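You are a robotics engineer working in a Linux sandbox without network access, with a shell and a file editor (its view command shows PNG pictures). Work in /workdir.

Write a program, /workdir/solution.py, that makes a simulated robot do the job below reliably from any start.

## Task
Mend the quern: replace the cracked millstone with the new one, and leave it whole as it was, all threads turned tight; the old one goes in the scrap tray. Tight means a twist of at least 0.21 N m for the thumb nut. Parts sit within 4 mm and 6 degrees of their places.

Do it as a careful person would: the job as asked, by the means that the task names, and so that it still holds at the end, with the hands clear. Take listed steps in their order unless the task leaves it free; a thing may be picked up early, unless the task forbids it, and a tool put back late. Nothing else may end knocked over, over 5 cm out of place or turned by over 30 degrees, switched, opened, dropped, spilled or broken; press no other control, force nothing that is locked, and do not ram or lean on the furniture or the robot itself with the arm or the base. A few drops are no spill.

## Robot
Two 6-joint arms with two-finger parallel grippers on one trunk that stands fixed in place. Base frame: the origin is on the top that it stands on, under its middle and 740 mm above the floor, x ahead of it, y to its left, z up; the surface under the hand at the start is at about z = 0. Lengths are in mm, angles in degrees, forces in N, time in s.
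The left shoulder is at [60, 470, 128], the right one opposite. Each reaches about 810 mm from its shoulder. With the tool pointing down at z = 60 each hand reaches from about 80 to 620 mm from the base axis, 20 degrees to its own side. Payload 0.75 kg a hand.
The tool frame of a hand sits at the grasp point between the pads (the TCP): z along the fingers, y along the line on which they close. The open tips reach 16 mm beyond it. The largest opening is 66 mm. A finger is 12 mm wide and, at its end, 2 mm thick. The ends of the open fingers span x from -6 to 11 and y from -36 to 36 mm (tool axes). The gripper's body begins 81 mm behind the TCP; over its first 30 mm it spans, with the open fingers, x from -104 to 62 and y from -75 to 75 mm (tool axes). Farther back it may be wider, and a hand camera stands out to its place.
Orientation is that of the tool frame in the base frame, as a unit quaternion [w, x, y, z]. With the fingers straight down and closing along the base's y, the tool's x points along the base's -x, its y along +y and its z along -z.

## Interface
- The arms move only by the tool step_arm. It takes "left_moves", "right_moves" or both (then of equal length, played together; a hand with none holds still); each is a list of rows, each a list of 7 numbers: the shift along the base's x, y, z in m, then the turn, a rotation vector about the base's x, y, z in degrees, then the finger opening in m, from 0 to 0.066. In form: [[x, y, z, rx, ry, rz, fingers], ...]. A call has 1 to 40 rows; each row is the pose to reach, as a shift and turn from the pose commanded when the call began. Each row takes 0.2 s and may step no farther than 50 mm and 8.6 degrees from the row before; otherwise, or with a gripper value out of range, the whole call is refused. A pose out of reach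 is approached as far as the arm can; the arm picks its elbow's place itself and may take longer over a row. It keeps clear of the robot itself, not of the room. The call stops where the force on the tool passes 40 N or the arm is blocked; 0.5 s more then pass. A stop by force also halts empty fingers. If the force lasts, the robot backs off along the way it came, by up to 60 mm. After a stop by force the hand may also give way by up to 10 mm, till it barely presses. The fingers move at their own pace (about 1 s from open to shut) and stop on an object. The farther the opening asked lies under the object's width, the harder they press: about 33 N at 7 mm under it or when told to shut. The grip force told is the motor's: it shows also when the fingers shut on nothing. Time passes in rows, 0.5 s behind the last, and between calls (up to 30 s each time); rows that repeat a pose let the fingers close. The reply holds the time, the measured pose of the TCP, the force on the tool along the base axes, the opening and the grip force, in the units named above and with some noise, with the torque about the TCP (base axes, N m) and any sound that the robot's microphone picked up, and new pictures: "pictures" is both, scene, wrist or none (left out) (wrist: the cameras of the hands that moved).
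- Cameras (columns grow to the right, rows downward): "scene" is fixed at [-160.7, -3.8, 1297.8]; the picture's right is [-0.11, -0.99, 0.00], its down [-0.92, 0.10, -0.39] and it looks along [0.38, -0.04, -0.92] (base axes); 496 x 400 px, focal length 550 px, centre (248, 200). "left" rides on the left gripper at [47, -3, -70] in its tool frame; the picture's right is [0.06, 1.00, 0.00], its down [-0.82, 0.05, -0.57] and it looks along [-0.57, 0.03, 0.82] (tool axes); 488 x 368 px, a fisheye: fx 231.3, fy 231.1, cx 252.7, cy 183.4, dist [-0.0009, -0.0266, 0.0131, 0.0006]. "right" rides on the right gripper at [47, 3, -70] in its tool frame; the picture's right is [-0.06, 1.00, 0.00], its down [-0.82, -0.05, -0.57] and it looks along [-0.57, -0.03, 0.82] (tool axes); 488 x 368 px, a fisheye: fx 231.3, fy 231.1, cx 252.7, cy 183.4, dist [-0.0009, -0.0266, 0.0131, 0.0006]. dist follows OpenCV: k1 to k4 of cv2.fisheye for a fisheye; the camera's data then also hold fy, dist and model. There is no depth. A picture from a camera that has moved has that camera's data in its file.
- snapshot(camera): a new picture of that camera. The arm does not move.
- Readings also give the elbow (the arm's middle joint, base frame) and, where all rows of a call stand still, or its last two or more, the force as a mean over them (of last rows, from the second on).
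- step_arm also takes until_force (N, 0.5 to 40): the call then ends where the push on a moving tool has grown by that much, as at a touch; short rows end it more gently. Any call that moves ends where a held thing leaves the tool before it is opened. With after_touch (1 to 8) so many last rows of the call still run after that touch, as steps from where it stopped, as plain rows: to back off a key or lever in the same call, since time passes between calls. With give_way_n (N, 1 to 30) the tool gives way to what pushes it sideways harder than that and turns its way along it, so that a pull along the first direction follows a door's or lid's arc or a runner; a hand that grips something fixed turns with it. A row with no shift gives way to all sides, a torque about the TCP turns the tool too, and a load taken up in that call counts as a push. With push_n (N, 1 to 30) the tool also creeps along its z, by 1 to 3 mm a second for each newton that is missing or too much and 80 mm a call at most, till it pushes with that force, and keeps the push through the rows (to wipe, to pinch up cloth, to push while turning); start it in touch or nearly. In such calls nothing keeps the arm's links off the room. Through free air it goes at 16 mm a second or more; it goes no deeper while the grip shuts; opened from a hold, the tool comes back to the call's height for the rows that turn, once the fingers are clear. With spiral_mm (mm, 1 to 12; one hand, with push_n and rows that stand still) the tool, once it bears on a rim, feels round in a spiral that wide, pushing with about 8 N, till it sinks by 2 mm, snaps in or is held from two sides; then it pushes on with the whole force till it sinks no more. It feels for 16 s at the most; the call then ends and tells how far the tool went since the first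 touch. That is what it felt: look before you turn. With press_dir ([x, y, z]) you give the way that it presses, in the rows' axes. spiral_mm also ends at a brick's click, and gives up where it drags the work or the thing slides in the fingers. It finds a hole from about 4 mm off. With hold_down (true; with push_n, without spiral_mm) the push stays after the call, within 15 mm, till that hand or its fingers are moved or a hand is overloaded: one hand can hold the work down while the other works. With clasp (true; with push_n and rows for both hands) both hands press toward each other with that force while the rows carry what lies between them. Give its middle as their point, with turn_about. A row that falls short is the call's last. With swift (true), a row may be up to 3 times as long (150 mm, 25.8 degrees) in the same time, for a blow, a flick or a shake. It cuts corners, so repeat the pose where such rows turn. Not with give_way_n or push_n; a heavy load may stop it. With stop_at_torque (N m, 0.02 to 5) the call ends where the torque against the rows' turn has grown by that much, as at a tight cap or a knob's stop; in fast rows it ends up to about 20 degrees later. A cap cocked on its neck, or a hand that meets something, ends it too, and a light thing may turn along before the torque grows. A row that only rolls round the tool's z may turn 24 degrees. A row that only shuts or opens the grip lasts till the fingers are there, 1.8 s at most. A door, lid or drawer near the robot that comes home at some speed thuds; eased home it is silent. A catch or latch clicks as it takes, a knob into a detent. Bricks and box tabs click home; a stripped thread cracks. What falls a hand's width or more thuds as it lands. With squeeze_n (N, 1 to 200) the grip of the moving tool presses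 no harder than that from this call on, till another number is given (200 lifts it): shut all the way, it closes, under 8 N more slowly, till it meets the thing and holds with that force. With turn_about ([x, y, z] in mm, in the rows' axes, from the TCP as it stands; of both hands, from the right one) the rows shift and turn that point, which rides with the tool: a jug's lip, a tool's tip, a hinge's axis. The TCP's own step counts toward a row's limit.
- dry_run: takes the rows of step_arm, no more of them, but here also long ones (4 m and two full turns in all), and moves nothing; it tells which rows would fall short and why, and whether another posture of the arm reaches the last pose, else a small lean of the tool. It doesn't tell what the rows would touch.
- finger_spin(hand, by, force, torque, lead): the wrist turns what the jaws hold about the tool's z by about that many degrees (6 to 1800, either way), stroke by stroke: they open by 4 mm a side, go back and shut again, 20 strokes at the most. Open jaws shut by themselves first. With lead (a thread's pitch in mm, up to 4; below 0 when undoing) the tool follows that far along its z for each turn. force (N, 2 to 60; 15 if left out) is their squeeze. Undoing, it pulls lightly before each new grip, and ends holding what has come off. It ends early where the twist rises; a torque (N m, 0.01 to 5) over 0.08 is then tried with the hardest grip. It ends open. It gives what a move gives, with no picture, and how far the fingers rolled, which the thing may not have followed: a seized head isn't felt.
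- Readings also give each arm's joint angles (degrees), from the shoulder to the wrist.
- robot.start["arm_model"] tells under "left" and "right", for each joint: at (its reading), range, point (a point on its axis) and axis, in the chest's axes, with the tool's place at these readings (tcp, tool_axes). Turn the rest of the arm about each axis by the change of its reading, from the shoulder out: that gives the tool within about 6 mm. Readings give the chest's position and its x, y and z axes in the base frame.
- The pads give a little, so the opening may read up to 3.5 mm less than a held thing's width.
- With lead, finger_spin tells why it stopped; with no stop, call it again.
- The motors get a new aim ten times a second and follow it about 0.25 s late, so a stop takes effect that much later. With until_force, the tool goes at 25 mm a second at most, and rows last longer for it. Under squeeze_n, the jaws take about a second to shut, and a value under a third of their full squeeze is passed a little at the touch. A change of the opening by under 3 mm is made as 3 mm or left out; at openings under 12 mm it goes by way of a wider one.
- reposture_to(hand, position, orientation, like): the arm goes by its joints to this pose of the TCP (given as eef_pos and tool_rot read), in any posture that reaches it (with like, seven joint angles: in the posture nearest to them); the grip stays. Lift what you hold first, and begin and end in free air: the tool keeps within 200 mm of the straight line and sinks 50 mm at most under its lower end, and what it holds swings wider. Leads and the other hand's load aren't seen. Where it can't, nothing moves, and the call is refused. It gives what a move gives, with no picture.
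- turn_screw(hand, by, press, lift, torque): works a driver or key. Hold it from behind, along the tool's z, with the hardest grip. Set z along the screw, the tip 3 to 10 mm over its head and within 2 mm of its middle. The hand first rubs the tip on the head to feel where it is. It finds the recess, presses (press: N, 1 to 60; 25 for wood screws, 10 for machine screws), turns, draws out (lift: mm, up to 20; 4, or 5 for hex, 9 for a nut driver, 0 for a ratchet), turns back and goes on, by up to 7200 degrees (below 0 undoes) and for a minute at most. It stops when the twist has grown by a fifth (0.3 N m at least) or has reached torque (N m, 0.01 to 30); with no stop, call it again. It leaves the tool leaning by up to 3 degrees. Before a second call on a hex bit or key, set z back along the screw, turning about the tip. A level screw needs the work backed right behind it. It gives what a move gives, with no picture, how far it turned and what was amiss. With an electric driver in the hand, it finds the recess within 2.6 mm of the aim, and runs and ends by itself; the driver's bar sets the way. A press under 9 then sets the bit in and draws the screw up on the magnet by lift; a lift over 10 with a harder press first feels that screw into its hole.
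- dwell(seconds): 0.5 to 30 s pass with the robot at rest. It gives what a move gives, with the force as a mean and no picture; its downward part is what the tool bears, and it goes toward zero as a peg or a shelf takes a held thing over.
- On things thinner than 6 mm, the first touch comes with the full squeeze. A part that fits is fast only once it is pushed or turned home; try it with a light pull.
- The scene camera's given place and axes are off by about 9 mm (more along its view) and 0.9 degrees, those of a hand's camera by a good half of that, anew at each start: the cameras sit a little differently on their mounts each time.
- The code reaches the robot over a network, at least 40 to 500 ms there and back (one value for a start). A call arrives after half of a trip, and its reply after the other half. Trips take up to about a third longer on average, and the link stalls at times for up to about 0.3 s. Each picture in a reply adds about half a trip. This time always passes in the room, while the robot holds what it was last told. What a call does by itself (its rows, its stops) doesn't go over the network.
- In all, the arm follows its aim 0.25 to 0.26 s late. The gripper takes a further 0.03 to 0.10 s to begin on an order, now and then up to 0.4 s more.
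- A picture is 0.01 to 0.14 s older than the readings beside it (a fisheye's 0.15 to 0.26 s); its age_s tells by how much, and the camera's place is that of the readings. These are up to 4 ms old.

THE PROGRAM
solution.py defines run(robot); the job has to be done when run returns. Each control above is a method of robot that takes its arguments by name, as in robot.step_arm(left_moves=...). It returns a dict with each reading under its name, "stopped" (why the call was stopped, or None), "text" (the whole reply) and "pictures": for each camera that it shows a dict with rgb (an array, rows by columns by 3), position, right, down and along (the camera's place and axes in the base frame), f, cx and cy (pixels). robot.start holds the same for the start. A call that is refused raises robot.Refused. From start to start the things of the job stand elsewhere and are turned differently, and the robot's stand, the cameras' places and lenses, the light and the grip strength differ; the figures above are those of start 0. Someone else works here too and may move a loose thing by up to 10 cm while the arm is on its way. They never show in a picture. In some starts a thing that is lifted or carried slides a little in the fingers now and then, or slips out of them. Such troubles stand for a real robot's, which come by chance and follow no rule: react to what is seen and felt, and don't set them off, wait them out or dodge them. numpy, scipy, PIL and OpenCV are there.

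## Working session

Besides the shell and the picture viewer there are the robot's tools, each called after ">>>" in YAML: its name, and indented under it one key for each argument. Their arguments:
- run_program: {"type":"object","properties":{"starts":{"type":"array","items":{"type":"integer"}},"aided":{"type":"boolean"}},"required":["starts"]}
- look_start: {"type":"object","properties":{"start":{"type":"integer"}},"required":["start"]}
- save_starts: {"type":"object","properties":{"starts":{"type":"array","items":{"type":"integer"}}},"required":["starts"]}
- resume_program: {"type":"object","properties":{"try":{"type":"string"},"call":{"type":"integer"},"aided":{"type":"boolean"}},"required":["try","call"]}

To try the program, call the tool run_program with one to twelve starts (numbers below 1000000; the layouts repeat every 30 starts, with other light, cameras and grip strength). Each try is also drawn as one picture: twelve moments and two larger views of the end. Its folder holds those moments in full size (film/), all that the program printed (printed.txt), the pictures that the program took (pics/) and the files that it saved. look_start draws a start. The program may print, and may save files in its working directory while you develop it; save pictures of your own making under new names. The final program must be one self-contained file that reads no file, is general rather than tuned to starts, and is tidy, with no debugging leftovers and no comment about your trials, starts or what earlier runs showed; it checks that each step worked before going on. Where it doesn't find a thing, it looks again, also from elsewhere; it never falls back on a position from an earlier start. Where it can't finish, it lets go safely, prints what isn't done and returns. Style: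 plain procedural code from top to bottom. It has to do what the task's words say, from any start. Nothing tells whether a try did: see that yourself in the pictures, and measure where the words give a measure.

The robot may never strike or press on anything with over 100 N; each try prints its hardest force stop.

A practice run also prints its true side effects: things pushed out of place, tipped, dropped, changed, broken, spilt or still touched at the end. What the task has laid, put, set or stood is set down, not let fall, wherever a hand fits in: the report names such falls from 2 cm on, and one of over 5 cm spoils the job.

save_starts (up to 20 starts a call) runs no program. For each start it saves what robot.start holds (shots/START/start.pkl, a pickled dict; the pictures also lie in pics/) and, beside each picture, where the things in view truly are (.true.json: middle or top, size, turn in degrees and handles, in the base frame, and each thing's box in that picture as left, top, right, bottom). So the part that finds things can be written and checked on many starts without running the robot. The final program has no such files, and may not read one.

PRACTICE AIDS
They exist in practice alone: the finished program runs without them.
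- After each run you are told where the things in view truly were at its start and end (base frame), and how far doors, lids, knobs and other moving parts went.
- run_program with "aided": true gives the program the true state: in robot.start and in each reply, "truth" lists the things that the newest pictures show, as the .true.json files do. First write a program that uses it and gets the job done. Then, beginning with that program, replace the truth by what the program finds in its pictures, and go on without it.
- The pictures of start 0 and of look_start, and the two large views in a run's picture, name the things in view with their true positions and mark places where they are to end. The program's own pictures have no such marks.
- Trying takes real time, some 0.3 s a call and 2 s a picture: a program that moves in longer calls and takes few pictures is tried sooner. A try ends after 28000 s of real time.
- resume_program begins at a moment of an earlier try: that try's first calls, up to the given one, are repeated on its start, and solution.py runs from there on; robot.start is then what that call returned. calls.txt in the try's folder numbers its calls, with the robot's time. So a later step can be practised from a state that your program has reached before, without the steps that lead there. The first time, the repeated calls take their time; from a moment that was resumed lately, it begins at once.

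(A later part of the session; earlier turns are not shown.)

```bash
cd /workdir && cat src/f_parts.py src/h_job.py
```

```text
# ---------------------------------------------------------------- the parts

def make_grasp(anchor, pad, width, hang, turns=range(0, 360, 15), lean=45, righting=False):
    """A way to hold a part: at its point anchor, by the tool's point pad, across its width.

    The hand may stand at these turns and lean that much, and the part then hangs so far below the TCP.
    A righting grasp is for a part that lies askew."""
    return SimpleNamespace(sites=[pose(anchor) @ spin(turn) for turn in turns], anchor=anchor, pad=np.array(pad, float),
                           width=width, hang=hang, lean=lean, righting=righting, cants=(0,))


def make_flank_grasp(anchor, width, hang, sides):
    """A righting grasp across the thickness of a part, from one of these sides. The pads may cant against its faces."""
    grasp = make_grasp(anchor, (3, 0, 8), width, hang, lean=15, righting=True)
    grasp.sites = [spin(side) @ pose(anchor, (-90, 0, 0)) @ spin(turn) for side in sides for turn in (0, 180)]
    grasp.cants = (-30, -15, 0, 15, 30)
    return grasp


def make_part(name, solids, marks, tints, period, **handling):
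    """marks: points that show its colour; tints: means and spreads of log red/green and log blue/green.

    It is carried in its grasp, and got out of an awkward place in the makeshift one.
    After a fall it may lie turned by one of its tumbles, and is then taken in one of its rescues.
    Going onto the spindle, it may catch and should rest so high over its seat."""
    return SimpleNamespace(name=name, solids=solids, marks=np.array(marks, float), tints=np.array(tints),
                           period=period, at=None, home=None, mounted=False, **handling)


def stacked(*layers):
    """The solids of parts that sit on one axis, each at its height."""
    return [(*solid[:-2], solid[-2] + z, solid[-1] + z) for solids, z in layers for solid in solids]


def make_parts():
    red, face = [(1.25, -0.6, 0.4, 0.7), (0.55, -0.08, 0.22, 0.15)], circle(0, 0, 34, 23, 12)[0]
    bar = np.array([(-70, 0, 14), (-63, 9, 14), (-63, -9, 14), (-55, 0, 14), (-30, 0, 7), (30, 0, 7), (48, 0, 7)])
    hub, rim = ((0, 0, 37), (3, 0, 6), 26, 48), ((0, 0, 8), (0.3, 0, 12.3), 30, 21)
    boss = (0, 0, 18.5), (2.5, 0, 0), 30, 26, (0, 180)
    stone = dict(grasp=make_grasp(*hub), makeshift=make_grasp(*hub), squeeze=200, heavy=True, spare=28, wobble=4,
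                 seat=STONE_SEAT, catch=SPINDLE_TOP - STONE_SEAT, rest=0, tumbles=[(25, 0, 0), (60, 0, 0), (137, 0, 0)],
                 rescues=[make_grasp(*hub, righting=True), make_flank_grasp((0, 30, 11.5), 23, 85, range(0, 360, 15))])
    S.base = make_part("quern base", BASE, circle(0, 0, 72, 26, 12)[0], [(0.6, -0.9, 0.3, 0.5)], 90)
    S.old = make_part("cracked millstone", STONE, face, [(0.2, -0.65, 0.2, 0.3)], 120, **stone)
    S.new = make_part("new millstone", STONE, face, [(-0.02, 0.0, 0.12, 0.15)], 120, **stone)
    S.crank = make_part("crank", CRANK, bar, red, 360, grasp=make_grasp(*boss),
                        makeshift=make_grasp((75.3, 0, 36), (2.5, 0, 7), 19.4, 75, (70, 90, 110, 250, 270, 290)),
                        squeeze=200, heavy=False, spare=10, wobble=2, seat=CRANK_SEAT, catch=8, rest=0,
                        tumbles=[(-100, 0, 0), (100, 0, 0), (0, -20, 0), (0, 20, 0)],
                        rescues=[make_grasp(*boss, righting=True), make_flank_grasp((0, 11, 4.5), 9, 50, (0, 180))])
    S.nut = make_part("thumb nut", NUT, circle(0, 0, 9.5, 12.5, 8)[0], [(0.28, -1.4, 0.2, 0.7)], 15,
                      grasp=make_grasp(*rim, lean=8), makeshift=make_grasp(*rim), squeeze=20, heavy=False, spare=0,
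                      wobble=0.6, seat=NUT_SEAT, catch=SPINDLE_TOP - NUT_SEAT, rest=8.3,
                      tumbles=[(25, 0, 0), (50, 0, 0), (80, 0, 0)], rescues=[make_grasp(*rim, righting=True)])
    S.tray = make_part("scrap tray", TRAY, circle(0, 0, 54, 4, 12)[0], [(0.02, -0.1, 0.12, 0.15)], 90, wobble=0.3)
    whole = stacked((BASE, 0), (STONE, STONE_SEAT), (CRANK, CRANK_SEAT), (NUT, NUT_SEAT))
    S.whole = make_part("quern", whole, bar + [0, 0, CRANK_SEAT], red, 360)
    S.parts = [S.base, S.old, S.new, S.crank, S.nut, S.tray]


def screens(part):
    """The other parts, which may hide some of this one."""
    return [(p.solids, p.at) for p in S.parts if p is not part and p is not S.tray and p.at is not None]


def track_quern(view, anywhere=True):
    """Follows the quern, which slides easily, with all that sits on it. Tells whether it was seen."""
    T, sure = refine([view], BASE, S.base.at, [4, 4, 2, 0.2, 0.2, 3], screens(S.base))
    log("quern seen %.2f" % sure, show(T))
    if sure < 0.55 and anywhere:
        guesses = around(view, S.base, S.base.at[:3, 3], 100)
        T, sure = max((T, sure), search(view, S.base, guesses, [8, 8, 2, 0.2, 0.2, 8]), key=lambda fit: fit[1])
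    if sure < 0.4:
        return False
    T = pose(T[:3, 3], (0, 0, yaw_of(S.base.at) + wrap(yaw_of(T) - yaw_of(S.base.at), 90)))
    for part in S.parts:
        if part.mounted:
            part.at = T @ inv(S.base.at) @ part.at
    S.base.at = T
    return True


def observe(view, part, spread, radius=0.0, guesses=()):
    """Updates a part's pose from a view; if need be, it tries the guesses and searches that far round."""
    best = refine([view], part.solids, part.at, spread, screens(part))
    if best[1] < 0.65:
        fits = [best] + [refine([view], part.solids, T, spread, screens(part)) for T in guesses]
        fits = [(T, share * min(1, 0.5 + 2.5 * painted(view, part, T))) for T, share in fits]
        if not part.mounted:
            guesses = [part.at, *guesses] + (around(view, part, part.at[:3, 3], radius) if radius else [])
            fits.append(search(view, part, guesses, spread, screens(part), outside_quern))
        best = max(fits, key=lambda fit: fit[1])
    log(part.name, "seen %.2f" % best[1], show(best[0]), "change", gap(best[0], part.at))
    if best[1] > 0.45:
        part.at = best[0]
    return best[1] > 0.45


def askew(part):
    """Whether a part leans too much to be taken as usual."""
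    return tilt_of(part.at) > (12 if part is S.nut else 20)


def skeleton(part):
    """Points along all the edges of a part."""
    return np.vstack([P for solid in part.solids for P, _ in edges(solid, np.array([0, 300, 0]))])


def resting(part, turn):
    """The turn, raised so that the lowest point of the turned part is at height zero."""
    return up(-put(turn, skeleton(part))[:, 2].min()) @ turn


def tumbled(part):
    """The attitudes in which a part may lie after a fall, other than upright."""
    return [spin(side) @ resting(part, pose(turn=turn)) for turn in part.tumbles for side in range(0, 360, 15)]


def tilt_stone(view, stone):
    """Finds how a loose stone leans, as it does across the board's edge. Tells whether it was seen."""
    level = pose(put(stone.at, (0, 0, 23)), (0, 0, yaw_of(stone.at)))
    guesses = [stone.at] + [level @ spin(side) @ pose(turn=(tilt, 0, 0)) @ spin(-side) @ up(-23)
                            for tilt in (7, 14) for side in range(0, 360, 45)]
    fits = [refine([view], STONE[:2], T, [15, 15, 4, 5, 5, 0.1], screens(stone)) for T in guesses]
    T, sure = max(fits, key=lambda fit: fit[1] + 0.06 * (fit is fits[0]))
    log("stone tilt %.2f" % sure, show(T))
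    if sure > 0.6:
        stone.at = T
    return sure > 0.6


def turn_stone(view, stone):
    """Finds how a stone is turned, from its three feed holes and its square."""
    def score(T):
        P, found, normals, weight = pairs = match(view, STONE[2:], T, 3, screens(stone) + [(STONE[:2], T)])
        return np.sum(weight * np.exp(-(misfit(view.lens, inv(view.at) @ T, pairs) / 1.5) ** 2) - 0.3)

    best = max((stone.at @ spin(angle) for angle in range(0, 360, 4)), key=score)
    fits = [refine([view], STONE, best @ spin(angle), [1, 1, 1, 1, 1, 5], screens(stone), reaches=(4, 3, 2, 2))[0]
            for angle in (0, 120, 240)]
    log("stone turn", [(round(yaw_of(T)), round(score(T), 1)) for T in fits])
    stone.at = max(fits, key=score)


def overview():
    """A view from the scene camera, with the hands out of the way."""
    for arm in S.arms.values():
        withdraw(arm)
    return photo()


def bare_board(view):
    """A 4 mm grid of points at the board's height, and at which of them the scene camera sees the blue board."""
    x, y = np.meshgrid(np.arange(0.0, 600, 4), np.arange(-460.0, 460, 4), indexing="ij")
    P = np.stack([x, y, 0 * x + BOARD_Z], -1)
    pixels = project(view.lens, put(inv(view.at), P))
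    colour = cv2.remap(cv2.GaussianBlur(view.rgb, (0, 0), 1), np.float32(pixels), None, cv2.INTER_LINEAR)
    blue = np.log((colour[..., 2] + 4) / (colour[..., 0] + 4))
    ring = abs(np.linalg.norm(P - S.base.at[:3, 3], axis=2) - 125) < 10
    bare = blue > np.percentile(blue[ring], 70) - 0.2
    bare &= colour[..., 2] > 0.6 * np.median(colour[ring & bare, 2])
    bare = cv2.morphologyEx(np.uint8(bare), cv2.MORPH_CLOSE, np.ones((2, 2)))
    _, labels, stats, middles = cv2.connectedComponentsWithStats(bare)
    return P, bare * ((stats[:, cv2.CC_STAT_AREA] > 300) & (middles[:, 1] > 20))[labels]


def outside_quern(T):
    distance, height = apart(T, S.base.at), T[2, 3] - S.base.at[2, 3]
    return distance > 90 or height > (20 if distance > 45 else 48)


def spot(view, part, fallen):
    """The likeliest pose of a loose part within the arms' reach in a view from high up, and how sure it is."""
    def in_reach(T, slack=0):
        return 70 - slack < T[0, 3] < 520 + slack and abs(T[1, 3]) < 480 + slack

    centre, radius = ((290, 0), 450) if view.arm is None else (put(view.arm.at, (-110, 0, 0))[:2], 200)
    ways, fits = [(None, [30, 30, 0.1, 0.1, 0.1, 10])] + ([(tumbled(part), [6] * 6)] if fallen else []), []
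    for attitudes, spread in ways:
        guesses = [T for T in around(view, part, np.array([*centre, BOARD_Z]), radius, attitudes) if in_reach(T, 50)]
        fits.append(search(view, part, guesses, spread, allowed=lambda T: in_reach(T) and outside_quern(T)))
    log(part.name, "spotted", [("%.2f" % sure, show(T)) for T, sure in fits])
    return max(fits, key=lambda fit: fit[1])


def free_places(view, arm):
    """A free place on the board for the crank and one for the nut, within the arm's reach."""
    P, bare = bare_board(view)
    room = 4 * cv2.distanceTransform(np.pad(bare, 1), cv2.DIST_L2, 5)[1:-1, 1:-1]
    distance = np.linalg.norm(P - S.base.at[:3, 3], axis=2)
    ahead, inward = np.moveaxis((P - arm.points[0])[..., :2] * [1, -np.sign(arm.points[0][1])], 2, 0)
    reach, swing = np.hypot(ahead, inward), np.degrees(np.arctan2(inward, ahead))
    cost = (0.02 * distance + 0.5 * (175 - distance).clip(0) + (reach - 500).clip(0) + (200 - reach).clip(0)
            + (P[..., 0] - 440).clip(0) + (100 - P[..., 0]).clip(0) + 6 * (swing - INWARD + 10).clip(0))
    options = []
    for yaw in np.arange(0, 180, 15):
        along = spin(yaw)[:2, 0] / 4
        fit = np.min([np.roll(room, np.round(k * along).astype(int), (0, 1)) - margin
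                      for k, margin in ((-65, 20), (-30, 15), (0, 28), (30, 15), (65, 20))], 0).clip(None, 25) - cost
        for index in np.argsort(-fit, None)[:200:20]:
            crank = pose(P.reshape(-1, 3)[index], (0, 0, yaw))
            local = put(inv(crank), P)
            beside = np.hypot((abs(local[..., 0]) - 65).clip(0), local[..., 1]) - 20
            nut = (np.minimum(room, beside) - 20).clip(None, 25) - cost
            cramped = 5 * max(0, 12 - clearance(put(crank, [(0, -34, 5), (0, 34, 5)]), S.crank))
            options.append((min(fit.flat[index], nut.max()) + 0.1 * (fit.flat[index] + nut.max()) - cramped, crank,
                            pose(P.reshape(-1, 3)[nut.argmax()])))
    return max(options, key=lambda option: option[0])[1:]


# ---------------------------------------------------------------- the job

def prepare(robot):
    """Calibrates the arms and finds the quern, the new stone and the tray."""
    S.robot, S.scene_fix, S.eye = robot, np.eye(4), robot.start["pictures"]["scene"]["position"]
    make_parts()
    S.arms = {hand: make_arm(hand, robot.start) for hand in HANDS}
    for arm in S.arms.values():
        withdraw(arm)
        align_command(arm)
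    calibrate()
    for part in (S.old, S.crank, S.nut):
        part.at, part.mounted = S.base.at @ up(part.seat), True
    find_again(S.new)
    find_again(S.tray)


def work_with(arm):
    for other in S.arms.values():
        if other is not arm:
            withdraw(other)


def fetch_fallen(arm, part):
    """Finds a part that has left the fingers: on the spindle, or wherever it has fallen."""
    grip(arm, JAWS)
    fell, part.mounted = part.at, part is not S.nut and apart(part.at, S.base.at) < 20
    glide(arm, leaned(arm, up(30) @ arm.at), 15)
    if part.mounted:
        part.at = pose(put(S.base.at, (0, 0, part.seat)), (0, 0, yaw_of(fell)))
        part.mounted = look_at(arm, part)
    if not part.mounted:
        part.at = pose((*fell[:2, 3], BOARD_Z))
        search_for(arm, part)


def tipping_pose(arm, place):
    """How to stand the held part on a place, leaning so little that it tips upright when it is let go."""
    part, hold = arm.load, inv(arm.held)
    hanging = pose(turn=rotvec((DOWN @ arm.held)[:3, :3]))
    axis = np.cross(hanging[:3, 2], (0, 0, 1))
    for tilt in (30, 42, 54):
        turn = pose(turn=axis / (np.linalg.norm(axis) + 1e-9) * max(0, tilt_of(hanging) - tilt)) @ hanging
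        goals = [place @ spin(angle) @ resting(part, turn) for angle in range(0, 360, 15)]
        costs = [awkwardness(arm, part, hold, [goal]) + 10 * max(0, 30 - clearance(put(goal, skeleton(part)), part))
                 for goal in goals]
        if min(costs) < np.inf:
            return goals[np.argmin(costs)]
    raise Stuck(f"the {part.name} cannot be set upright")


def set_right(part):
    """Takes up a part that lies askew, with the arm and the grasp that suit best, and tips it upright on a free place."""
    usual, options = part.grasp, []
    for arm in S.arms.values():
        for part.grasp in part.rescues:
            options.append((righting_hold(arm, part)[1] + 0.2 * stretch(arm, part.at), arm, part.grasp))
    cost, arm, part.grasp = min(options, key=lambda option: option[0])
    log("set_right", [(round(c) if c < np.inf else c, a.name, g.width) for c, a, g in options])
    if cost == np.inf:
        raise Stuck(f"the {part.name} cannot be taken from where it lies")
    place = free_places(overview(), arm)[part is not S.crank]
    with suppress(Slipped):
        if pick(arm, part, lambda: part.at):
            lift(arm)
            goal = tipping_pose(arm, place)
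            log("tip at", show(goal), "hand", show(goal @ inv(arm.held)))
            travel(arm, leaned(arm, up(30) @ goal @ inv(arm.held)))
            lower(arm, goal, 20)
            arm.load = None
            grip(arm, arm.width + 20)
            glide(arm, arm.at @ up(-45), 10)
    part.grasp = usual
    fetch_fallen(arm, part)


def rearrange(arm, part, goal):
    """Puts a loose part down anew, because the arm cannot take it to the goal as it lies.

    The crank or the nut goes to a free place; a stone is turned so that the arm only has to swing it."""
    if part.mounted or part.grasp is part.makeshift:
        raise Stuck(f"the {part.name} cannot be taken from where it lies")
    usual, part.grasp = part.grasp, part.makeshift
    if part.heavy:
        turned = part.at @ spin(yaw_of(goal) - yaw_of(swung(arm, part, goal)))
        shift(arm, part, lambda: turned, lambda arm: set_down(arm, turned))
    else:
        park(nearest_arm(part), part, free_places(overview(), arm)[part is S.nut])
    part.grasp = usual


def shift(arm, part, place, deliver):
    """Takes a part to the goal that place() gives and deliver() reaches; fetches it again if that fails."""
    work_with(arm)
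    for _ in range(10):
        try:
            if arm.load is None:
                if not pick(arm, part, place):
                    if askew(part):
                        set_right(part)
                    else:
                        rearrange(arm, part, place())
                    work_with(arm)
                    continue
                lift(arm)
            elif over_spindle(part.at) > 0:
                lift(arm)
            if deliver(arm):
                return
            if arm.load is None:
                fetch_fallen(arm, part)
        except Slipped:
            print(f"The {part.name} slipped out of the fingers; looking for it.")
            fetch_fallen(arm, part)
        if deliver is mount and seated(part):
            return
    raise Stuck(f"the {part.name} could not be put in its place")


def park(arm, part, place):
    """Lays the crank or the nut aside on the board."""
    def deliver(arm):
        nonlocal place
        if set_down(arm, best_turn(arm, place, range(0, 360, 180 if part is S.crank else 15))):
            return True
        place = free_places(overview(), arm)[part is S.nut]
        return False

    def goal():
        near = swung(arm, part, place)
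        return near if part is S.nut else place @ spin(180 * (abs(wrap(yaw_of(near) - yaw_of(place))) > 90))

    shift(arm, part, goal, deliver)


def in_tray():
    x, y, z = put(inv(S.tray.at), S.old.at[:3, 3])
    return max(abs(x), abs(y)) < 24 and z < 12 and tilt_of(S.old.at) < 10


def scrap(arm):
    """Brings the stone over the tray, makes sure that the tray is still there, and stands the stone in it."""
    def goal():
        return best_turn(arm, S.tray.at @ up(4), range(0, 360, 15))

    travel(arm, leaned(arm, up(30) @ goal() @ inv(arm.held)))
    view = photo(arm)
    check_load(arm, view)
    T, sure = refine([view], TRAY, S.tray.at, [3, 3, 2, 0.3, 0.3, 3], screens(S.tray))
    log("tray check %.2f" % sure, show(T), gap(T, S.tray.at))
    if sure < 0.75 or apart(T, S.tray.at) > 9:
        find_again(S.tray)
    if set_down(arm, goal()):
        return look_at(arm, S.tray, 120) and in_tray()
    find_again(S.tray)
    return False


def take_off_nut():
    arm = nearest_arm(S.base)
    S.crank_place, nut_place = free_places(overview(), arm)
    park(arm, S.nut, nut_place)


def take_off_crank():
    park(nearest_arm(S.base), S.crank, S.crank_place)


def scrap_old_stone():
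    arm = nearest_arm(S.tray)
    shift(arm, S.old, lambda: swung(arm, S.old, S.tray.at @ up(4)), scrap)


def fit_new_stone():
    shift(nearest_arm(S.new), S.new, lambda: seat_of(S.new), mount)


def fit_crank():
    shift(nearest_arm(S.base), S.crank, lambda: seat_of(S.crank), mount)


def fit_nut():
    arm = nearest_arm(S.base)
    shift(arm, S.nut, lambda: swung(arm, S.nut, seat_of(S.nut)), mount)
    screw_down(arm)


def put_back(arm):
    """Stands the held part where it was picked up or, if it came off the quern, on what is under it."""
    part = arm.load
    if part.home is not None:
        lift(arm, 5)
        set_down(arm, part.home)
    if arm.load is not None:
        lower(arm, pose((*part.at[:2, 3], BOARD_Z), (0, 0, yaw_of(part.at))), 20)


def let_go():
    """Sets down whatever a hand still holds and takes both hands clear."""
    for arm in S.arms.values():
        try:
            if arm.load is not None:
                put_back(arm)
        except (Stuck, Slipped, S.robot.Refused) as trouble:
            print(f"The {arm.name} hand could not set its load down: {trouble}.")
        try:
            arm.load = None
            grip(arm, JAWS)
            withdraw(arm)
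        except (Stuck, S.robot.Refused) as trouble:
            print(f"The {arm.name} hand could not be taken clear: {trouble}.")


STEPS = [("take off the thumb nut", take_off_nut), ("take off the crank", take_off_crank),
         ("put the cracked stone in the scrap tray", scrap_old_stone), ("fit the new stone", fit_new_stone),
         ("fit the crank", fit_crank), ("fit and tighten the thumb nut", fit_nut)]


def run(robot):
    done = 0
    try:
        prepare(robot)
        for _, action in STEPS:
            action()
            done += 1
        print("The quern is mended.")
    except (Stuck, robot.Refused) as trouble:
        print(f"Stopped: {trouble}. Not done: " + "; ".join(name for name, _ in STEPS[done:]) + ".")
    let_go()
```

```bash
cd /workdir && cat src/g_hands.py
```

```text
# ---------------------------------------------------------------- choosing a hold

def hold_of(part, site, lean=0.0):
    """The tool's pose in the part's frame when it holds it at a site, with the fingertips equally low at any lean."""
    slant = np.radians(0 if part.grasp.righting else abs(lean))
    dip = 9 * np.sin(slant) - (TIP - part.grasp.pad[2]) * (1 - np.cos(slant))
    return up(dip) @ site @ pose(turn=(0, -lean, 0)) @ DOWN @ pose(-part.grasp.pad)


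def backed_off(part, hold, distance):
    """Where the tool stands that far before it takes the part: above it, or back along the fingers if it lies askew."""
    return part.at @ hold @ up(-distance) if part.grasp.righting else up(distance) @ part.at @ hold


def clearance(P, part):
    """The least distance of points from the things that stand round a part."""
    least = 99.0
    for other in S.parts:
        x, y, z = put(inv(other.at), P).T
        for kind, *size in other.solids if other is not part else ():
            if kind in ("box", "slot"):
                aside = np.hypot(x - x.clip(*size[:2]), y - y.clip(*size[2:4]))
            else:
                aside = np.hypot(x - size[0], y - size[1]) - size[2] if len(size) == 5 else np.hypot(x, y) - size[1]
            least = min(least, np.hypot(aside.clip(0), (z - size[-1]).clip(0)).min())
    return least


def over_spindle(at):
    """How far a part at this pose has to rise to be clear of the spindle."""
    return max(0.0, S.base.at[2, 3] + SPINDLE_TOP - at[2, 3]) if apart(at, S.base.at) < 20 else 0.0


def awkwardness(arm, part, hold, places):
    """How ill a hold suits the places of a part; infinite if the arm lacks the reach or the hand the room."""
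    wrist, pitch, room, finger_room = 0.0, 90.0, 99.0, 99.0
    for at in places[::-1]:
        outward = spin(heading(arm, at))[:3, 0] * part.spare
        for T in (pose(outward) @ up(max(25, over_spindle(at) + 16)) @ at @ hold, at @ hold):
            q = joints_for(arm, T, 5)
            if q is None:
                return np.inf
            wrist, pitch = max(wrist, abs(q[5])), min(pitch, q[4])
        hull = put(at @ hold, HAND_HULL)
        room = min(room, clearance(hull, part), hull[:, 2].min() - BOARD_Z)
        if apart(at, S.base.at) > 20:
            finger_room = min(finger_room, clearance(put(at @ hold, FINGER_EDGES), part))
    if min(room, finger_room) < 4:
        return np.inf
    return (10 * max(0, 20 - room) + 10 * max(0, 9 - finger_room) + 0.1 * wrist + 2 * max(0, wrist - 140)
            + 2 * max(0, 30 - pitch))


def righting_hold(arm, part):
    """The best hold on a part that lies askew, with the hand as upright as may be, and how ill it suits."""
    grasp, options = part.grasp, [(None, np.inf)]
    for site, cant, lean in product(grasp.sites, grasp.cants, range(-grasp.lean, grasp.lean + 1, 15)):
        hold = hold_of(part, site @ pose(turn=(cant, 0, 0)), lean)
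        slant = 180 - tilt_of(part.at @ hold)
        if slant < 60:
            options.append((hold, awkwardness(arm, part, hold, [part.at]) + 5 * slant + 0.25 * cant ** 2))
    return min(options, key=lambda option: option[1])


def choose_hold(arm, part, goal):
    """The most upright hold in which the arm can take the part from where it is to the goal, or None."""
    if askew(part) != part.grasp.righting:
        return None
    if askew(part):
        return righting_hold(arm, part)[0]
    for lean in range(0, part.grasp.lean + 1, 4):
        options = [(hold_of(part, site, side * lean), 30 * (side < 0) + 20 * (part is S.crank and abs(yaw_of(site)) > 1))
                   for site in part.grasp.sites for side in ((1, -1) if lean else (1,))]
        costs = [awkwardness(arm, part, hold, [part.at, goal]) + extra for hold, extra in options]
        if min(costs) < np.inf:
            return options[np.argmin(costs)][0]
    return None


def swung(arm, part, place):
    """The part's pose at a place if the arm only swings it there."""
    return pose(place[:3, 3], (0, 0, yaw_of(part.at) + heading(arm, place) - heading(arm, part.at)))


def best_turn(arm, place, angles):
    """The place, turned by that one of the angles which suits the held part best."""
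    return min((place @ spin(angle) for angle in angles), key=lambda at: awkwardness(arm, arm.load, inv(arm.held), [at]))


# ---------------------------------------------------------------- picking and placing

def holds(arm, part):
    return -4 < arm.width - part.grasp.width < 2


def height_of(part):
    """How far a part stands above its seat on the quern."""
    return part.at[2, 3] - S.base.at[2, 3] - part.seat


def look_at(arm, part, radius=0.0):
    """Updates a part's pose, and the quern's if the part sits on it, from the hand's camera."""
    view = photo(arm)
    if part.mounted:
        if not track_quern(view):
            return False
        part.at = pose((*S.base.at[:2, 3], part.at[2, 3]), (0, 0, yaw_of(part.at)))
        lifted, turned = [up(z) @ part.at for z in (-8, -4, 4, 8)], [part.at @ spin(a) for a in range(8, part.period, 8)]
        return any(observe(view, part, [0.7, 0.7, 3, 0.3, 0.3, 4], guesses=guesses) for guesses in (lifted, turned))
    if askew(part):
        return observe(view, part, [6] * 6)
    seen = observe(view, part, [15, 15, 3, part.wobble, part.wobble, 15], radius)
    if radius and part.solids is STONE:
        seen |= tilt_stone(view, part)
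        if seen and part is S.new:
            turn_stone(view, part)
    return seen


def nearest_arm(part):
    return min(S.arms.values(), key=lambda arm: stretch(arm, part.at))


def lookouts():
    """Views of the work, one after another: from the scene camera, and from each hand at several places."""
    yield overview()
    for arm in S.arms.values():
        for x, y in LOOKOUTS:
            travel(arm, leaned(arm, aim(arm, (x, y * np.sign(arm.points[0][1]), 250))))
            yield photo(arm)
        yield overview()


def find_again(part, fallen=False):
    """Looks all round for a lost part, till it is seen well, and takes the best sighting."""
    best = part.at, 0.0
    for view in lookouts():
        sighting = (None, float(track_quern(view))) if part.mounted else spot(view, part, fallen)
        best = max(best, sighting, key=lambda fit: fit[1])
        if best[1] > 0.6:
            break
    for arm in S.arms.values():
        withdraw(arm)
    if best[1] < 0.42:
        raise Stuck(f"the {part.name} was not found")
    if not part.mounted:
        part.at = best[0]


def survey(arm, part):
    """Looks from above for a loose part that may lie in any way, near its last place or on the quern beside that.

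    Tells whether it was seen."""
    near, places = apart(part.at, S.base.at) < 120, [(np.array([*part.at[:2, 3], BOARD_Z]), 110)]
    travel(arm, leaned(arm, aim(arm, put(S.base.at, (0, 0, 210)) if near else (*part.at[:2, 3], 160))))
    view = photo(arm)
    if near:
        track_quern(view)
        places += [(put(S.base.at, (0, 0, z)), 70) for z in LEDGES]
    fits = [search(view, part, [T for place in places for T in around(view, part, *place, attitudes)], spread,
                   screens(part), outside_quern)
            for attitudes, spread in ((None, [15, 15, 5, 4, 4, 15]), (tumbled(part), [12] * 6))]
    if near and part is S.nut:
        fits.append(search(view, part, [S.base.at @ up(part.seat + z) for z in (0, 4, 8)], [2] * 6, screens(part)))
    log(part.name, "survey", [("%.2f" % sure, show(T)) for T, sure in fits])
    T, sure = max(fits, key=lambda fit: fit[1])
    if sure > 0.6:
        part.at, part.mounted = T, part is S.nut and apart(T, S.base.at) < 4 and tilt_of(T) < 12
    return sure > 0.6


def search_for(arm, part):
    """Finds a part that is not where it was taken to be."""
    if part.mounted:
        find_again(part)
    elif not survey(arm, part):
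        find_again(part, fallen=True)
        looker = nearest_arm(part)
        survey(looker, part)
        if looker is not arm:
            withdraw(looker)


def close_in(arm, part, hold):
    """Brings the open fingers round the part by sight. Tells whether they got there."""
    for _ in range(4):
        settle(arm, part.at @ hold, 0.9, 1.3, 5)
        if not look_at(arm, part):
            return False
        error = gap(part.at @ hold, arm.at)
        if np.hypot(*error[:2]) < 1.4 and -2 - 1.5 * part.heavy < error[2] < 2 and np.linalg.norm(error[3:]) < 2.5:
            return True
        if np.linalg.norm(error) > 10:
            break
    return False


def take(arm, part):
    """Notes that the hand holds the part; canted pads have turned it till it lies flat on them."""
    part.home = None if part.mounted else part.at
    arm.load, arm.held, part.mounted = part, inv(arm.at) @ part.at, False
    if any(part.grasp.cants):
        cant, pads = np.degrees(np.arctan(arm.held[2, 2] / arm.held[1, 2])), pose(part.grasp.pad)
        arm.held = pads @ pose(turn=(-cant, 0, 0)) @ inv(pads) @ arm.held
    return True


def pick(arm, part, place):
    """Finds the part with the hand's camera and grips it in a way that suits the goal which place() gives.

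    Tells whether there is such a way."""
    if part is S.nut and part.mounted:
        return unscrew(arm)
    for _ in range(6):
        arm.fingers, expected = JAWS, part.at
        hold = choose_hold(arm, part, place())
        hold = choose_hold(arm, part, part.at) if hold is None else hold
        if hold is None:
            return False
        travel(arm, leaned(arm, backed_off(part, hold, 45 if part.mounted else 85)))
        if not look_at(arm, part, 120):
            search_for(arm, part)
            continue
        if apart(part.at, expected) > 25:
            continue
        hold, expected = choose_hold(arm, part, place()), part.at
        if hold is None:
            return False
        if np.linalg.norm(gap(part.at @ hold, arm.at)[3:]) > 25:
            glide(arm, leaned(arm, backed_off(part, hold, 45 if part.mounted else 85)))
        glide(arm, backed_off(part, hold, 35 if askew(part) else 25), 15)
        seen = look_at(arm, part, 10) and np.linalg.norm(gap(part.at, expected)) < 15
        if not seen or joints_for(arm, backed_off(part, hold, 4)) is None:
            continue
        glide(arm, backed_off(part, hold, 4), 8)
        if close_in(arm, part, hold):
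            grip(arm, 0, part.squeeze)
            if holds(arm, part):
                return take(arm, part)
            grip(arm, JAWS)
        glide(arm, leaned(arm, arm.at @ up(-40) if part.grasp.righting else up(40) @ arm.at), 15)
    raise Stuck(f"the {part.name} could not be gripped")


def check_load(arm, view=None):
    """Makes sure that the hand still holds its part and, from a view, finds how it sits in the fingers."""
    part = arm.load
    if not holds(arm, part):
        arm.load = None
        raise Slipped(part.name)
    if view is None:
        return
    pads = arm.at @ up(10)
    slid = [up(-drop) @ pads @ pose((x, 0, 0), (0, tip, 0)) @ inv(pads) @ part.at for drop in (0, 4, 8, -4)
            for x, tip in ((0, 0), (-4, 0), (4, 0), (0, -7), (0, 7), (0, -15), (0, 15), (0, -25), (0, 25))]
    slid += [part.at @ spin(turn) for turn in (-10, -5, 5, 10)]
    if observe(view, part, [2, 2, 2, part.wobble, part.wobble, 3], guesses=slid):
        arm.held = inv(arm.at) @ part.at


def lift(arm, height=20.0):
    """Raises the held part straight up, step by step, till it is clear of its support."""
    start, height = arm.at, max(height, over_spindle(arm.load.at) + 8)
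    for _ in range(16):
        risen = arm.at[2, 3] - start[2, 3]
        if risen > height:
            return check_load(arm, photo(arm))
        glide(arm, leaned(arm, up(min(risen + (10 if risen < 3 else 20), height + 6)) @ start), 6)
        check_load(arm)
    raise Stuck(f"the {arm.load.name} does not lift")


def lower(arm, goal, depth):
    """Lowers the held part to the goal, and that far past it. Tells whether it came to bear on something."""
    T, free, lag, eased = goal @ inv(arm.held), None, 0.0, lead(arm)
    for _ in range(40):
        above = arm.at[2, 3] - T[2, 3]
        if above < -depth:
            break
        stride = np.clip(0.7 * (above - 5), 3, 20)
        glide(arm, up(above - stride) @ T, max(4, stride / 3))
        check_load(arm)
        sunk = above - (arm.at[2, 3] - T[2, 3])
        lag = lag + stride - sunk if sunk < 0.4 * stride else 0.0
        if lag > 7 or free is not None and arm.force[2] > free + 6.5:
            send(arm, [arm.q] * 2, offset=eased)
            return True
        if not lag:
            free, eased = arm.force[2] if free is None else (free + arm.force[2]) / 2, lead(arm)
    return False


def release(arm):
    """Opens the fingers and takes them up off the part."""
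    arm.load = None
    grip(arm, JAWS)
    glide(arm, leaned(arm, up(45) @ arm.at), 15)


def set_down(arm, goal):
    """Stands the held part on a level place. Tells whether it did; if something is in the way, it keeps it."""
    part = arm.load
    travel(arm, leaned(arm, up(30) @ goal @ inv(arm.held)))
    check_load(arm, photo(arm))
    for _ in range(2):
        lower(arm, leaned(arm, goal @ inv(arm.held)) @ arm.held, 15)
        check_load(arm, photo(arm))
        if part.at[2, 3] < goal[2, 3] + 8:
            release(arm)
            return look_at(arm, part, 40)
    lift(arm, 30)
    return False


# ---------------------------------------------------------------- onto the spindle

def seat_of(part):
    """Where a part belongs on the quern as that stands now."""
    if part is S.crank:
        turn = wrap(yaw_of(S.new.at) - yaw_of(S.base.at), 90)
        return pose((*S.new.at[:2, 3], S.base.at[2, 3] + CRANK_SEAT), (0, 0, yaw_of(S.base.at) + turn))
    return S.base.at @ up(part.seat) @ spin(yaw_of(part.at) - yaw_of(S.base.at) if part is S.nut else 0)


def seated(part):
    """Whether a part rests on the spindle at its height and turned as it belongs."""
    turn = wrap(yaw_of(part.at) - yaw_of(seat_of(part)))
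    return part.mounted and abs(height_of(part) - part.rest) < 3.2 and abs(turn) < 4.5


def regard(arm):
    """Finds from one picture how the held part sits in the fingers and where the quern stands."""
    view = photo(arm)
    check_load(arm, view)
    seen = track_quern(view, arm.load is not S.new or apart(S.new.at, S.base.at) > 40)
    if seen and arm.load is S.crank:
        observe(view, S.new, [0.7, 0.7, 0.3, 0.3, 0.3, 0.5])
    return seen


def step_aside(arm, T):
    """The pose T, moved so that the camera sees past the held stone, as far as the shoulder bears that."""
    for distance in (70, 50, 30):
        aside = pose(T[:3, 0] * [-distance, -distance, 0]) @ T
        q = joints_for(arm, aside)
        if q is not None and lever(arm, q) < BURDEN:
            return aside
    return T


def survey_seat(arm):
    """Looks past the held part at the quern, then brings the part over the spindle."""
    part = arm.load
    for _ in range(4):
        T, expected = up(SPINDLE_TOP - part.seat + 14) @ seat_of(part) @ inv(arm.held), S.base.at
        travel(arm, aim(arm, T[:3, 3]) if part is S.nut else step_aside(arm, T) if part is S.new else T)
        if not regard(arm):
            track_quern(overview())
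        elif apart(S.base.at, expected) < 15:
            return travel(arm, up(SPINDLE_TOP - part.seat + 14) @ seat_of(part) @ inv(arm.held), 15)
    raise Stuck("the quern was not found")


def hover(arm, height, across):
    """Holds the part that high over its seat, in line with the spindle, by sight."""
    part = arm.load
    for _ in range(4):
        settle(arm, up(height) @ seat_of(part) @ inv(arm.held), across, 2.0, 6)
        regard(arm)
        error = gap(up(height) @ seat_of(part), part.at)
        log("hover", error)
        if np.hypot(*error[:2]) < 1.5 * across and np.linalg.norm(error[3:]) < 1.5:
            return


def feel(arm):
    """Lets the robot feel for the fit with a small spiral, pressing straight down."""
    send(arm, [arm.q] * 2, push_n=5, spiral_mm=3, press_dir=[0, 0, -1])
    check_load(arm)


def slip_on(arm):
    """Slips the held part down the spindle till it rests. Tells whether it got there."""
    part = arm.load
    tip, passed = SPINDLE_TOP - part.seat, (part.catch + max(part.rest, part.catch - 10)) / 2
    if part.catch < tip - 5:
        hover(arm, tip + 6, 1.0)
        lower(arm, up(part.catch + 8) @ seat_of(part), 0)
    hover(arm, part.catch + 6, 0.6)
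    for attempt in range(3):
        bears = lower(arm, up(part.catch) @ seat_of(part), 12)
        if not bears:
            lower(arm, up(part.rest) @ seat_of(part), 12)
        regard(arm)
        log("slip_on", attempt, bears, height_of(part)); tr("millstone", "quern crank", "thumb nut", "quern base")
        if height_of(part) < part.rest + 3.2:
            return True
        if height_of(part) > passed and attempt < 2:
            feel(arm)
    return False


def mount(arm):
    """Puts the held part on the spindle. Tells whether it sits there; if it does not fit, the hand keeps it."""
    part = arm.load
    survey_seat(arm)
    if not slip_on(arm):
        lift(arm, 5)
        return False
    part.mounted = True
    release(arm)
    part.at = up(part.rest) @ seat_of(part) if part is not S.new else pose(seat_of(part)[:3, 3], (0, 0, yaw_of(part.at)))
    return look_at(arm, part) and seated(part)


# ---------------------------------------------------------------- the thread

def nut_hold(arm):
    """The hold on the mounted nut with the wrist as it stands."""
    upright = pose(S.nut.at[:3, 3]) @ hold_of(S.nut, pose(S.nut.grasp.anchor) @ spin(yaw_of(arm.at) + 180))
    T = leaned(arm, upright)
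    return inv(S.nut.at) @ pose(put(upright, S.nut.grasp.pad) - put(T, S.nut.grasp.pad)) @ T


def grip_nut(arm, wrist, squeeze):
    """Rolls the open hand to that wrist angle and grips the nut on the spindle."""
    arm.fingers = NUT_JAWS
    for _ in range(6):
        above = up(25) @ S.nut.at @ nut_hold(arm)
        if apart(arm.at, above) > 6:
            travel(arm, aim(arm, above[:3, 3]))
            align_command(arm)
            if not look_at(arm, S.nut):
                find_again(S.nut)
            continue
        if abs(wrist - rolled(arm)) > 5:
            over_crank = arm.at[2, 3] - TIP - S.base.at[2, 3] - NUT_SEAT
            if over_crank < 10:
                glide(arm, up(12 - over_crank) @ arm.at, 6)
            roll(arm, wrist - rolled(arm))
        if close_in(arm, S.nut, nut_hold(arm)):
            grip(arm, 0, squeeze)
            if holds(arm, S.nut):
                return
            grip(arm, NUT_JAWS)
        glide(arm, up(25) @ arm.at, 15)
        if not look_at(arm, S.nut):
            find_again(S.nut)
    raise Stuck("the thumb nut could not be gripped")


def unscrew(arm):
    """Undoes the nut stroke by stroke till a light pull takes it off the thread. The hand keeps it."""
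    for _ in range(14):
        grip_nut(arm, -STROKE, S.nut.squeeze)
        height, held = height_of(S.nut), inv(arm.at) @ S.nut.at
        roll(arm, STROKE - rolled(arm))
        log("stroke from", height); tr("thumb nut", "quern base")
        if height > S.nut.rest - 1.2 and holds(arm, S.nut):
            here, free = arm.at, lead(arm)
            glide(arm, up(9) @ here, 4)
            if holds(arm, S.nut) and arm.at[2, 3] - here[2, 3] > 1.5 and arm.force[2] > -8:
                S.nut.at = arm.at @ held
                return take(arm, S.nut)
            send(arm, [arm.q] * 2, offset=free)
        grip(arm, NUT_JAWS)
    raise Stuck("the thumb nut does not come off")


def pull_tight(arm):
    """Turns the seated nut on by small steps. Tells whether it has borne the full twist."""
    for _ in range(20):
        if not holds(arm, S.nut) or rolled(arm) < -STROKE - 6:
            break
        if arm.twist > TIGHT:
            return True
        roll(arm, -1.5)
    return False


def screw_down(arm):
    """Turns the nut down stroke by stroke, and tight."""
    align_command(arm)
    for _ in range(16):
        seated = height_of(S.nut) < 1.2
        grip_nut(arm, STROKE / 2 if seated else STROKE, 200 if height_of(S.nut) < 3.5 else S.nut.squeeze)
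        height = height_of(S.nut)
        if height > S.nut.rest - 1:
            glide(arm, up(-3) @ arm.at, 4)
        stopped = roll(arm, -STROKE - rolled(arm), 5 if height < 3.2 else 20, stop_at_torque=SEATED)["stopped"]
        tight = stopped and height < 3.2 and pull_tight(arm)
        log("stroke from", height, stopped, tight, arm.twist); tr("thumb nut", "quern base")
        grip(arm, NUT_JAWS)
        if stopped:
            glide(arm, up(22) @ arm.at, 15)
            align_command(arm)
            if look_at(arm, S.nut) and tight and height_of(S.nut) < 2:
                return
    raise Stuck("the thumb nut does not go tight")
```

```bash
cd /workdir && cat hx.py && cat drop.py && cat ed.py && cat lg.sh && cat sm.py && cat vw.py
```

```text
"""dev harness: logging proxy, checkpoints, truth comparison"""
import sys, pickle, time, copy, os
sys.path.insert(0, '/workdir')
import numpy as np
import core
from core import *
np.set_printoptions(precision=1, suppress=True, linewidth=200)
class Proxy:
    def __init__(s, robot):
        s.r = robot; s.start = robot.start; s.Refused = robot.Refused; s.n = 0; s.log = []; s.T = {}; s.f = open('log.txt', 'w'); s.last = robot.start; s.t0 = time.time(); s.cpu = time.process_time()
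        s.note(robot.start)
    def note(s, r):
        for t in r.get('truth') or []: s.T[t['name']] = t
    def __getattr__(s, name):
        def f(**kw):
            r = getattr(s.r, name)(**kw); s.n += 1; s.note(r)
            if 'time' in r: s.last = r
            s.log.append((s.n, name, kw, dict(r)))
            h = 'left' if 'left_moves' in kw or kw.get('hand') == 'left' else 'right' if 'right_moves' in kw or kw.get('hand') == 'right' else None
            line = f"{s.n} {name} t={r.get('time')} " + ' '.join(f'{k}={v}' for k, v in kw.items() if not k.endswith('_moves') and k not in ('pictures', 'position', 'orientation'))
            if h:
                a = copy.copy(S.arms[h]); read_arm(a, r)
                line += f" {h[0]} rows={len(kw.get(h+'_moves', []))} at={a.at[:3,3]} tilt={gap(a.at, spin(yaw_of(a.at)+180)@DOWN)[3:5]} j7={a.q[5]:.1f} F={r[h+'_wrist_force']} T={r[h+'_torque']} w={r[h+'_grip_width']}/{r[h+'_grip_force']}"
            if r.get('stopped'): line += ' STOPPED ' + r['stopped']
            for l in r['text'].split('\n'):
                k = l.split(':')[0]
                if not (k.startswith(('time', 'stops so far', 'chest', 'left_', 'right_', 'taken', 'stopped')) or 'joints allow' in k): line += ' # ' + l
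            print(line, file=s.f, flush=True)
            return r
        return f
def log(*a):
    print('   ', *a, file=S.robot.f, flush=True)
def say(*a):
    print(*a); log(*a)
def tr(*names):
    for n in names:
        t = S.robot.T.get(n)
        if t: log('truth', n, t['centre'], 'yaw', t['yaw'], 'tilt', t['tilt'])
def save(name):
    d = {k: v for k, v in S.__dict__.items() if k != 'robot'}
    pickle.dump((S.robot.n, d), open(f'ck_{name}.pkl', 'wb')); say('CHECKPOINT', name, S.robot.n)
def load(robot, path):
    n, d = pickle.load(open('/workdir/runs/' + path, 'rb')); S.__dict__.update(d); S.robot = Proxy(robot); S.robot.n = n
def finish():
    pickle.dump((S.robot.start, S.robot.log), open('log.pkl', 'wb'))
    say('calls', S.robot.n, 'real', round(time.time() - S.robot.t0), 'cpu', round(time.process_time() - S.robot.cpu))
def show(T): return f"{T[:3,3]} yaw {yaw_of(T):.1f} tilt {tilt_of(T):.1f}"
def draw(view, items, scale=3):
    im = cv2.resize(view.rgb[:, :, ::-1].copy(), None, fx=scale, fy=scale, interpolation=cv2.INTER_CUBIC).clip(0,255)
    im = (255*(im/255.)**0.7).astype(np.uint8)
    m=cv2.resize(view.clear,None,fx=scale,fy=scale,interpolation=cv2.INTER_NEAREST)
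    cv2.drawContours(im,cv2.findContours(m,cv2.RETR_LIST,cv2.CHAIN_APPROX_NONE)[0],-1,(255,0,255),1)
    for px, col in items:
        for x, y in px:
            if abs(x) < 2000 and abs(y) < 2000: cv2.circle(im, (int(round((x+.5)*scale-.5)), int(round((y+.5)*scale-.5))), 1, col, -1)
    return im
core.log = log; core.show = show; core.say = say; core.tr = tr; core.save = save
VIEWS = []
_photo = core.photo
def photo(arm=None):
    v = _photo(arm); v.n = S.robot.n; v.state = {p.name: (None if p.at is None else p.at.copy(), p.mounted) for p in S.parts}; v.tool = None if arm is None else arm.at.copy()
    VIEWS.append(v); return v
core.photo = photo
_finish = finish
def finish():
    pickle.dump([copy.copy(v) for v in VIEWS], open('views.pkl', 'wb')); _finish()

def reload_parts():
    old = {p.name: p for p in S.parts}; make_parts()
    for p in S.parts: p.at, p.mounted = old[p.name].at, old[p.name].mounted
    for a in S.arms.values():
        if a.load is not None: a.load = [p for p in S.parts if p.name == a.load.name][0]
_observe = core.observe
def observe(view, part, *a, **k):
    r = _observe(view, part, *a, **k); view.after = {p.name: (None if p.at is None else p.at.copy(), p.mounted) for p in S.parts}; return r
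core.observe = observe

ALL = ('quern base', 'millstone', 'cracked millstone', 'quern crank', 'thumb nut', 'scrap tray')
def devrun(robot, ck=None, first=0, before=None):
    try:
        if ck:
            load(robot, ck); reload_parts()
            if before: before()
        else:
            prepare(Proxy(robot)); log([(a.offsets, a.mount[:3, 3]) for a in S.arms.values()], show(S.base.at)); tr(*ALL); save('0')
        for k, (name, action) in enumerate(STEPS):
            if k >= first:
                action(); tr(*ALL); save(str(k + 1))
        say('mended')
        let_go()
    finally:
        finish()

def resync():
    """after resuming in the middle of a step: take the arms as they stand"""
    call('dwell', seconds=0.5)
    for a in S.arms.values():
        a.command, a.slack, a.load = a.q - [0, 0.4, 0.2, 0, 0, 0], SLACK / 2, None
        a.fingers = min(66, a.width)
        align_command(a)
def choose(robot, table):
    t = robot.dwell(seconds=0.5)['time']
    def when(run, n): return float([l.split()[1] for l in open(f'/workdir/runs/{run}/calls.txt') if l.split()[0] == str(n)][0])
    run, n, k, before = min(table, key=lambda e: abs(when(e[0], e[1]) + 1 - t))
    print('resuming', run, n, k)
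    devrun(robot, f'{run}/ck_{k}.pkl', k, before)

_fetch = core.fetch_fallen
def fetch_fallen(arm, part):
    S.fallen = (arm.name, part.name); save('fall%d' % S.robot.n); tr(*ALL); _fetch(arm, part); log('fetched', part.name, show(part.at), part.mounted); tr(*ALL)
core.fetch_fallen = fetch_fallen
def refetch():
    arm, part = S.arms[S.fallen[0]], [p for p in S.parts if p.name == S.fallen[1]][0]
    _fetch(arm, part); log('fetched', part.name, show(part.at), part.mounted); tr(*ALL)
"""dev: let the held part go at an offset from the spindle; queue in queue.txt: run ck dist angle"""
from hx import *
def run(robot):
    Q=open('/workdir/queue.txt').read().strip().split('\n'); open('/workdir/queue.txt','w').write('\n'.join(Q[1:])+'\n')
    name,k,dist,ang=Q[0].split(); k=int(k); dist=float(dist); ang=float(ang); print('EXP',Q[0])
    _travel=core.travel
    class Done(Exception): pass
    def travel(arm,T,pace=28.0):
        if arm.load is None: return _travel(arm,T,pace)
        part=arm.load
        away=(T[:2,3] if part.home is None else part.home[:2,3])-S.base.at[:2,3]
        a=np.degrees(np.arctan2(away[1],away[0]))+ang
        top=BOARD_Z+(CRANK_SEAT+49 if S.crank.mounted else SPINDLE_TOP)+14+part.grasp.hang+8*part.heavy
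        goal=(swung(arm,part,S.base.at) if part.home is None else seat_of(part) if part is not S.nut else swung(arm,part,S.base.at))@inv(arm.held)
        goal[2,3]=top; goal=pose(spin(a)[:3,0]*dist)@goal
        _travel(arm,leaned(arm,goal),pace)
        arm.load=None; grip(arm,JAWS); call('dwell',seconds=2)
        save('drop')
        glide(arm, leaned(arm, up(30) @ arm.at), 15); core.photo(arm); overview()
        for n in ALL:
            t=S.robot.T.get(n); b=S.robot.T['quern base']
            if t and n!='scrap tray': print(n,t['centre'],'yaw',t['yaw'],'tilt',t['tilt'])
        raise Done
    core.travel=travel
    try: devrun(robot,f'{name}/ck_{k}.pkl',k)
    except Done: pass
def sub(f,a,b,n=1):
    f='/workdir/src/'+f+'.py'
    s=open(f).read(); assert s.count(a)>=1,(f,a); assert n==0 or s.count(a)==n,(f,a,s.count(a)); open(f,'w').write(s.replace(a,b))
def cut(f,a,b,new):
    f='/workdir/src/'+f+'.py'
    s=open(f).read(); i=s.index(a); j=s.index(b,i) if b else len(s); open(f,'w').write(s[:i]+new+s[j:])
#!/bin/sh
# lg.sh run from to
awk -v a=${2:-0} -v b=${3:-99999} '/^[0-9]/{n=$1} n>=a&&n<=b' /workdir/runs/$1/log.txt | grep -v '^[0-9]* dwell\|^[0-9]* snapshot' | sed 's/step_arm //; s/ t=[0-9.]* //; s/ T=\[[^,]*,[^,]*,\([^]]*\)\]/ Tz=\1/; s/squeeze_n=200//; s/  */ /g' | cut -c1-${4:-260}
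"""sm.py runs... : compact summary"""
import sys,re,glob
for run in sys.argv[1:]:
  for d in sorted(glob.glob('/workdir/runs/'+run+'*')):
    try: L=open(d+'/log.txt').read().split('\n')
    except FileNotFoundError: print(d,'no log'); continue
    print('==',d.split('/')[-1]); n=0; ck=[]; low=[]; other=[]; fmax=(0,0); hov=0; t=0
    for l in L:
        m=re.match(r'(\d+) (\w+) t=([\d.]+|None)',l)
        if m:
            n=int(m[1]); t=m[3] if m[3]!='None' else t
            f=re.search(r'F=\[([^\]]*)\]',l)
            if f: fmax=max(fmax,(round(sum(float(x)**2 for x in f[1].split(','))**.5),n))
            if 'STOPPED' in l and 'torque grew' not in l: other.append(f'{n} '+l[l.index('STOPPED'):][:90])
            if ' # ' in l and 'reposture' not in l: other.append(f'{n} '+l[l.index(' # '):][:110])
            continue
        l=l.strip()
        if l.startswith('CHECKPOINT'): ck.append(l.split()[2])
        m=re.search(r'^(.*) (seen|spotted) ([\d.]+)',l)
        if m and float(m[3])<0.5: low.append(f'{n}:{m[1].split()[-1]}:{m[3]}')
        if l.startswith('slip_on'): w=l.split(); other.append(f'{n} on{w[1]}{w[2][0]} {float(w[3]):.1f}')
        if l.startswith('stroke from') and 'True' in l: other.append(f'{n} tight {l.split()[-1]}')
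        if l.startswith(('!','mended','calls')): other.append(f'{n} {l}')
    print(' ck',' '.join(ck),'t',t,'fmax',fmax); 
    if low: print(' low',' '.join(low[:25]))
    print(' ',' | '.join(other[:30]))
    p=[l for l in open(d+'/printed.txt').read().split('\n') if l and not l.startswith(('CHECK','mended','calls'))]
    if p: print('  P:',' / '.join(x.strip() for x in p[-4:])[:400])
"""vw.py run n1 n2 ... : montage of views (by call number) with the outlines known AFTER the view (state of next view) """
from hx import *
import argparse
a=argparse.ArgumentParser(); a.add_argument('run'); a.add_argument('n',type=int,nargs='*'); a.add_argument('-s',type=float,default=2); a.add_argument('-c',type=int,default=2); a.add_argument('-x',type=int,nargs=4); a.add_argument('-o',action='store_true')
a=a.parse_args(); make_parts()
V=pickle.load(open(f'runs/{a.run}/views.pkl','rb'))
if not a.n: print([(v.n, v.arm.name[0] if v.arm else 's') for v in V]); sys.exit()
ims=[]
for n in a.n:
    v=min(V,key=lambda v:abs(v.n-n)); items=[]
    st=getattr(v,'after',v.state)
    for p in S.parts: p.at=st[p.name][0]
    if a.o:
        for p in S.parts:
            if p.at is not None:
                P,px,_=outline(v,p.solids,p.at,screens(p)); items.append((px[usable(v,px)],(0,255,0)))
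    im=draw(v,items,a.s)
    if a.x: im=im[int(a.x[1]*a.s):int(a.x[3]*a.s),int(a.x[0]*a.s):int(a.x[2]*a.s)]
    im=im.copy(); cv2.putText(im,str(v.n),(4,16),0,0.6,(0,255,255),2); ims.append(im)
h=max(i.shape[0] for i in ims); w=max(i.shape[1] for i in ims)
ims=[cv2.copyMakeBorder(i,0,h-i.shape[0],0,w-i.shape[1],0) for i in ims]
while len(ims)%a.c: ims.append(np.zeros_like(ims[0]))
cv2.imwrite('v/a.png',np.vstack([np.hstack(ims[i:i+a.c]) for i in range(0,len(ims),a.c)]))
```

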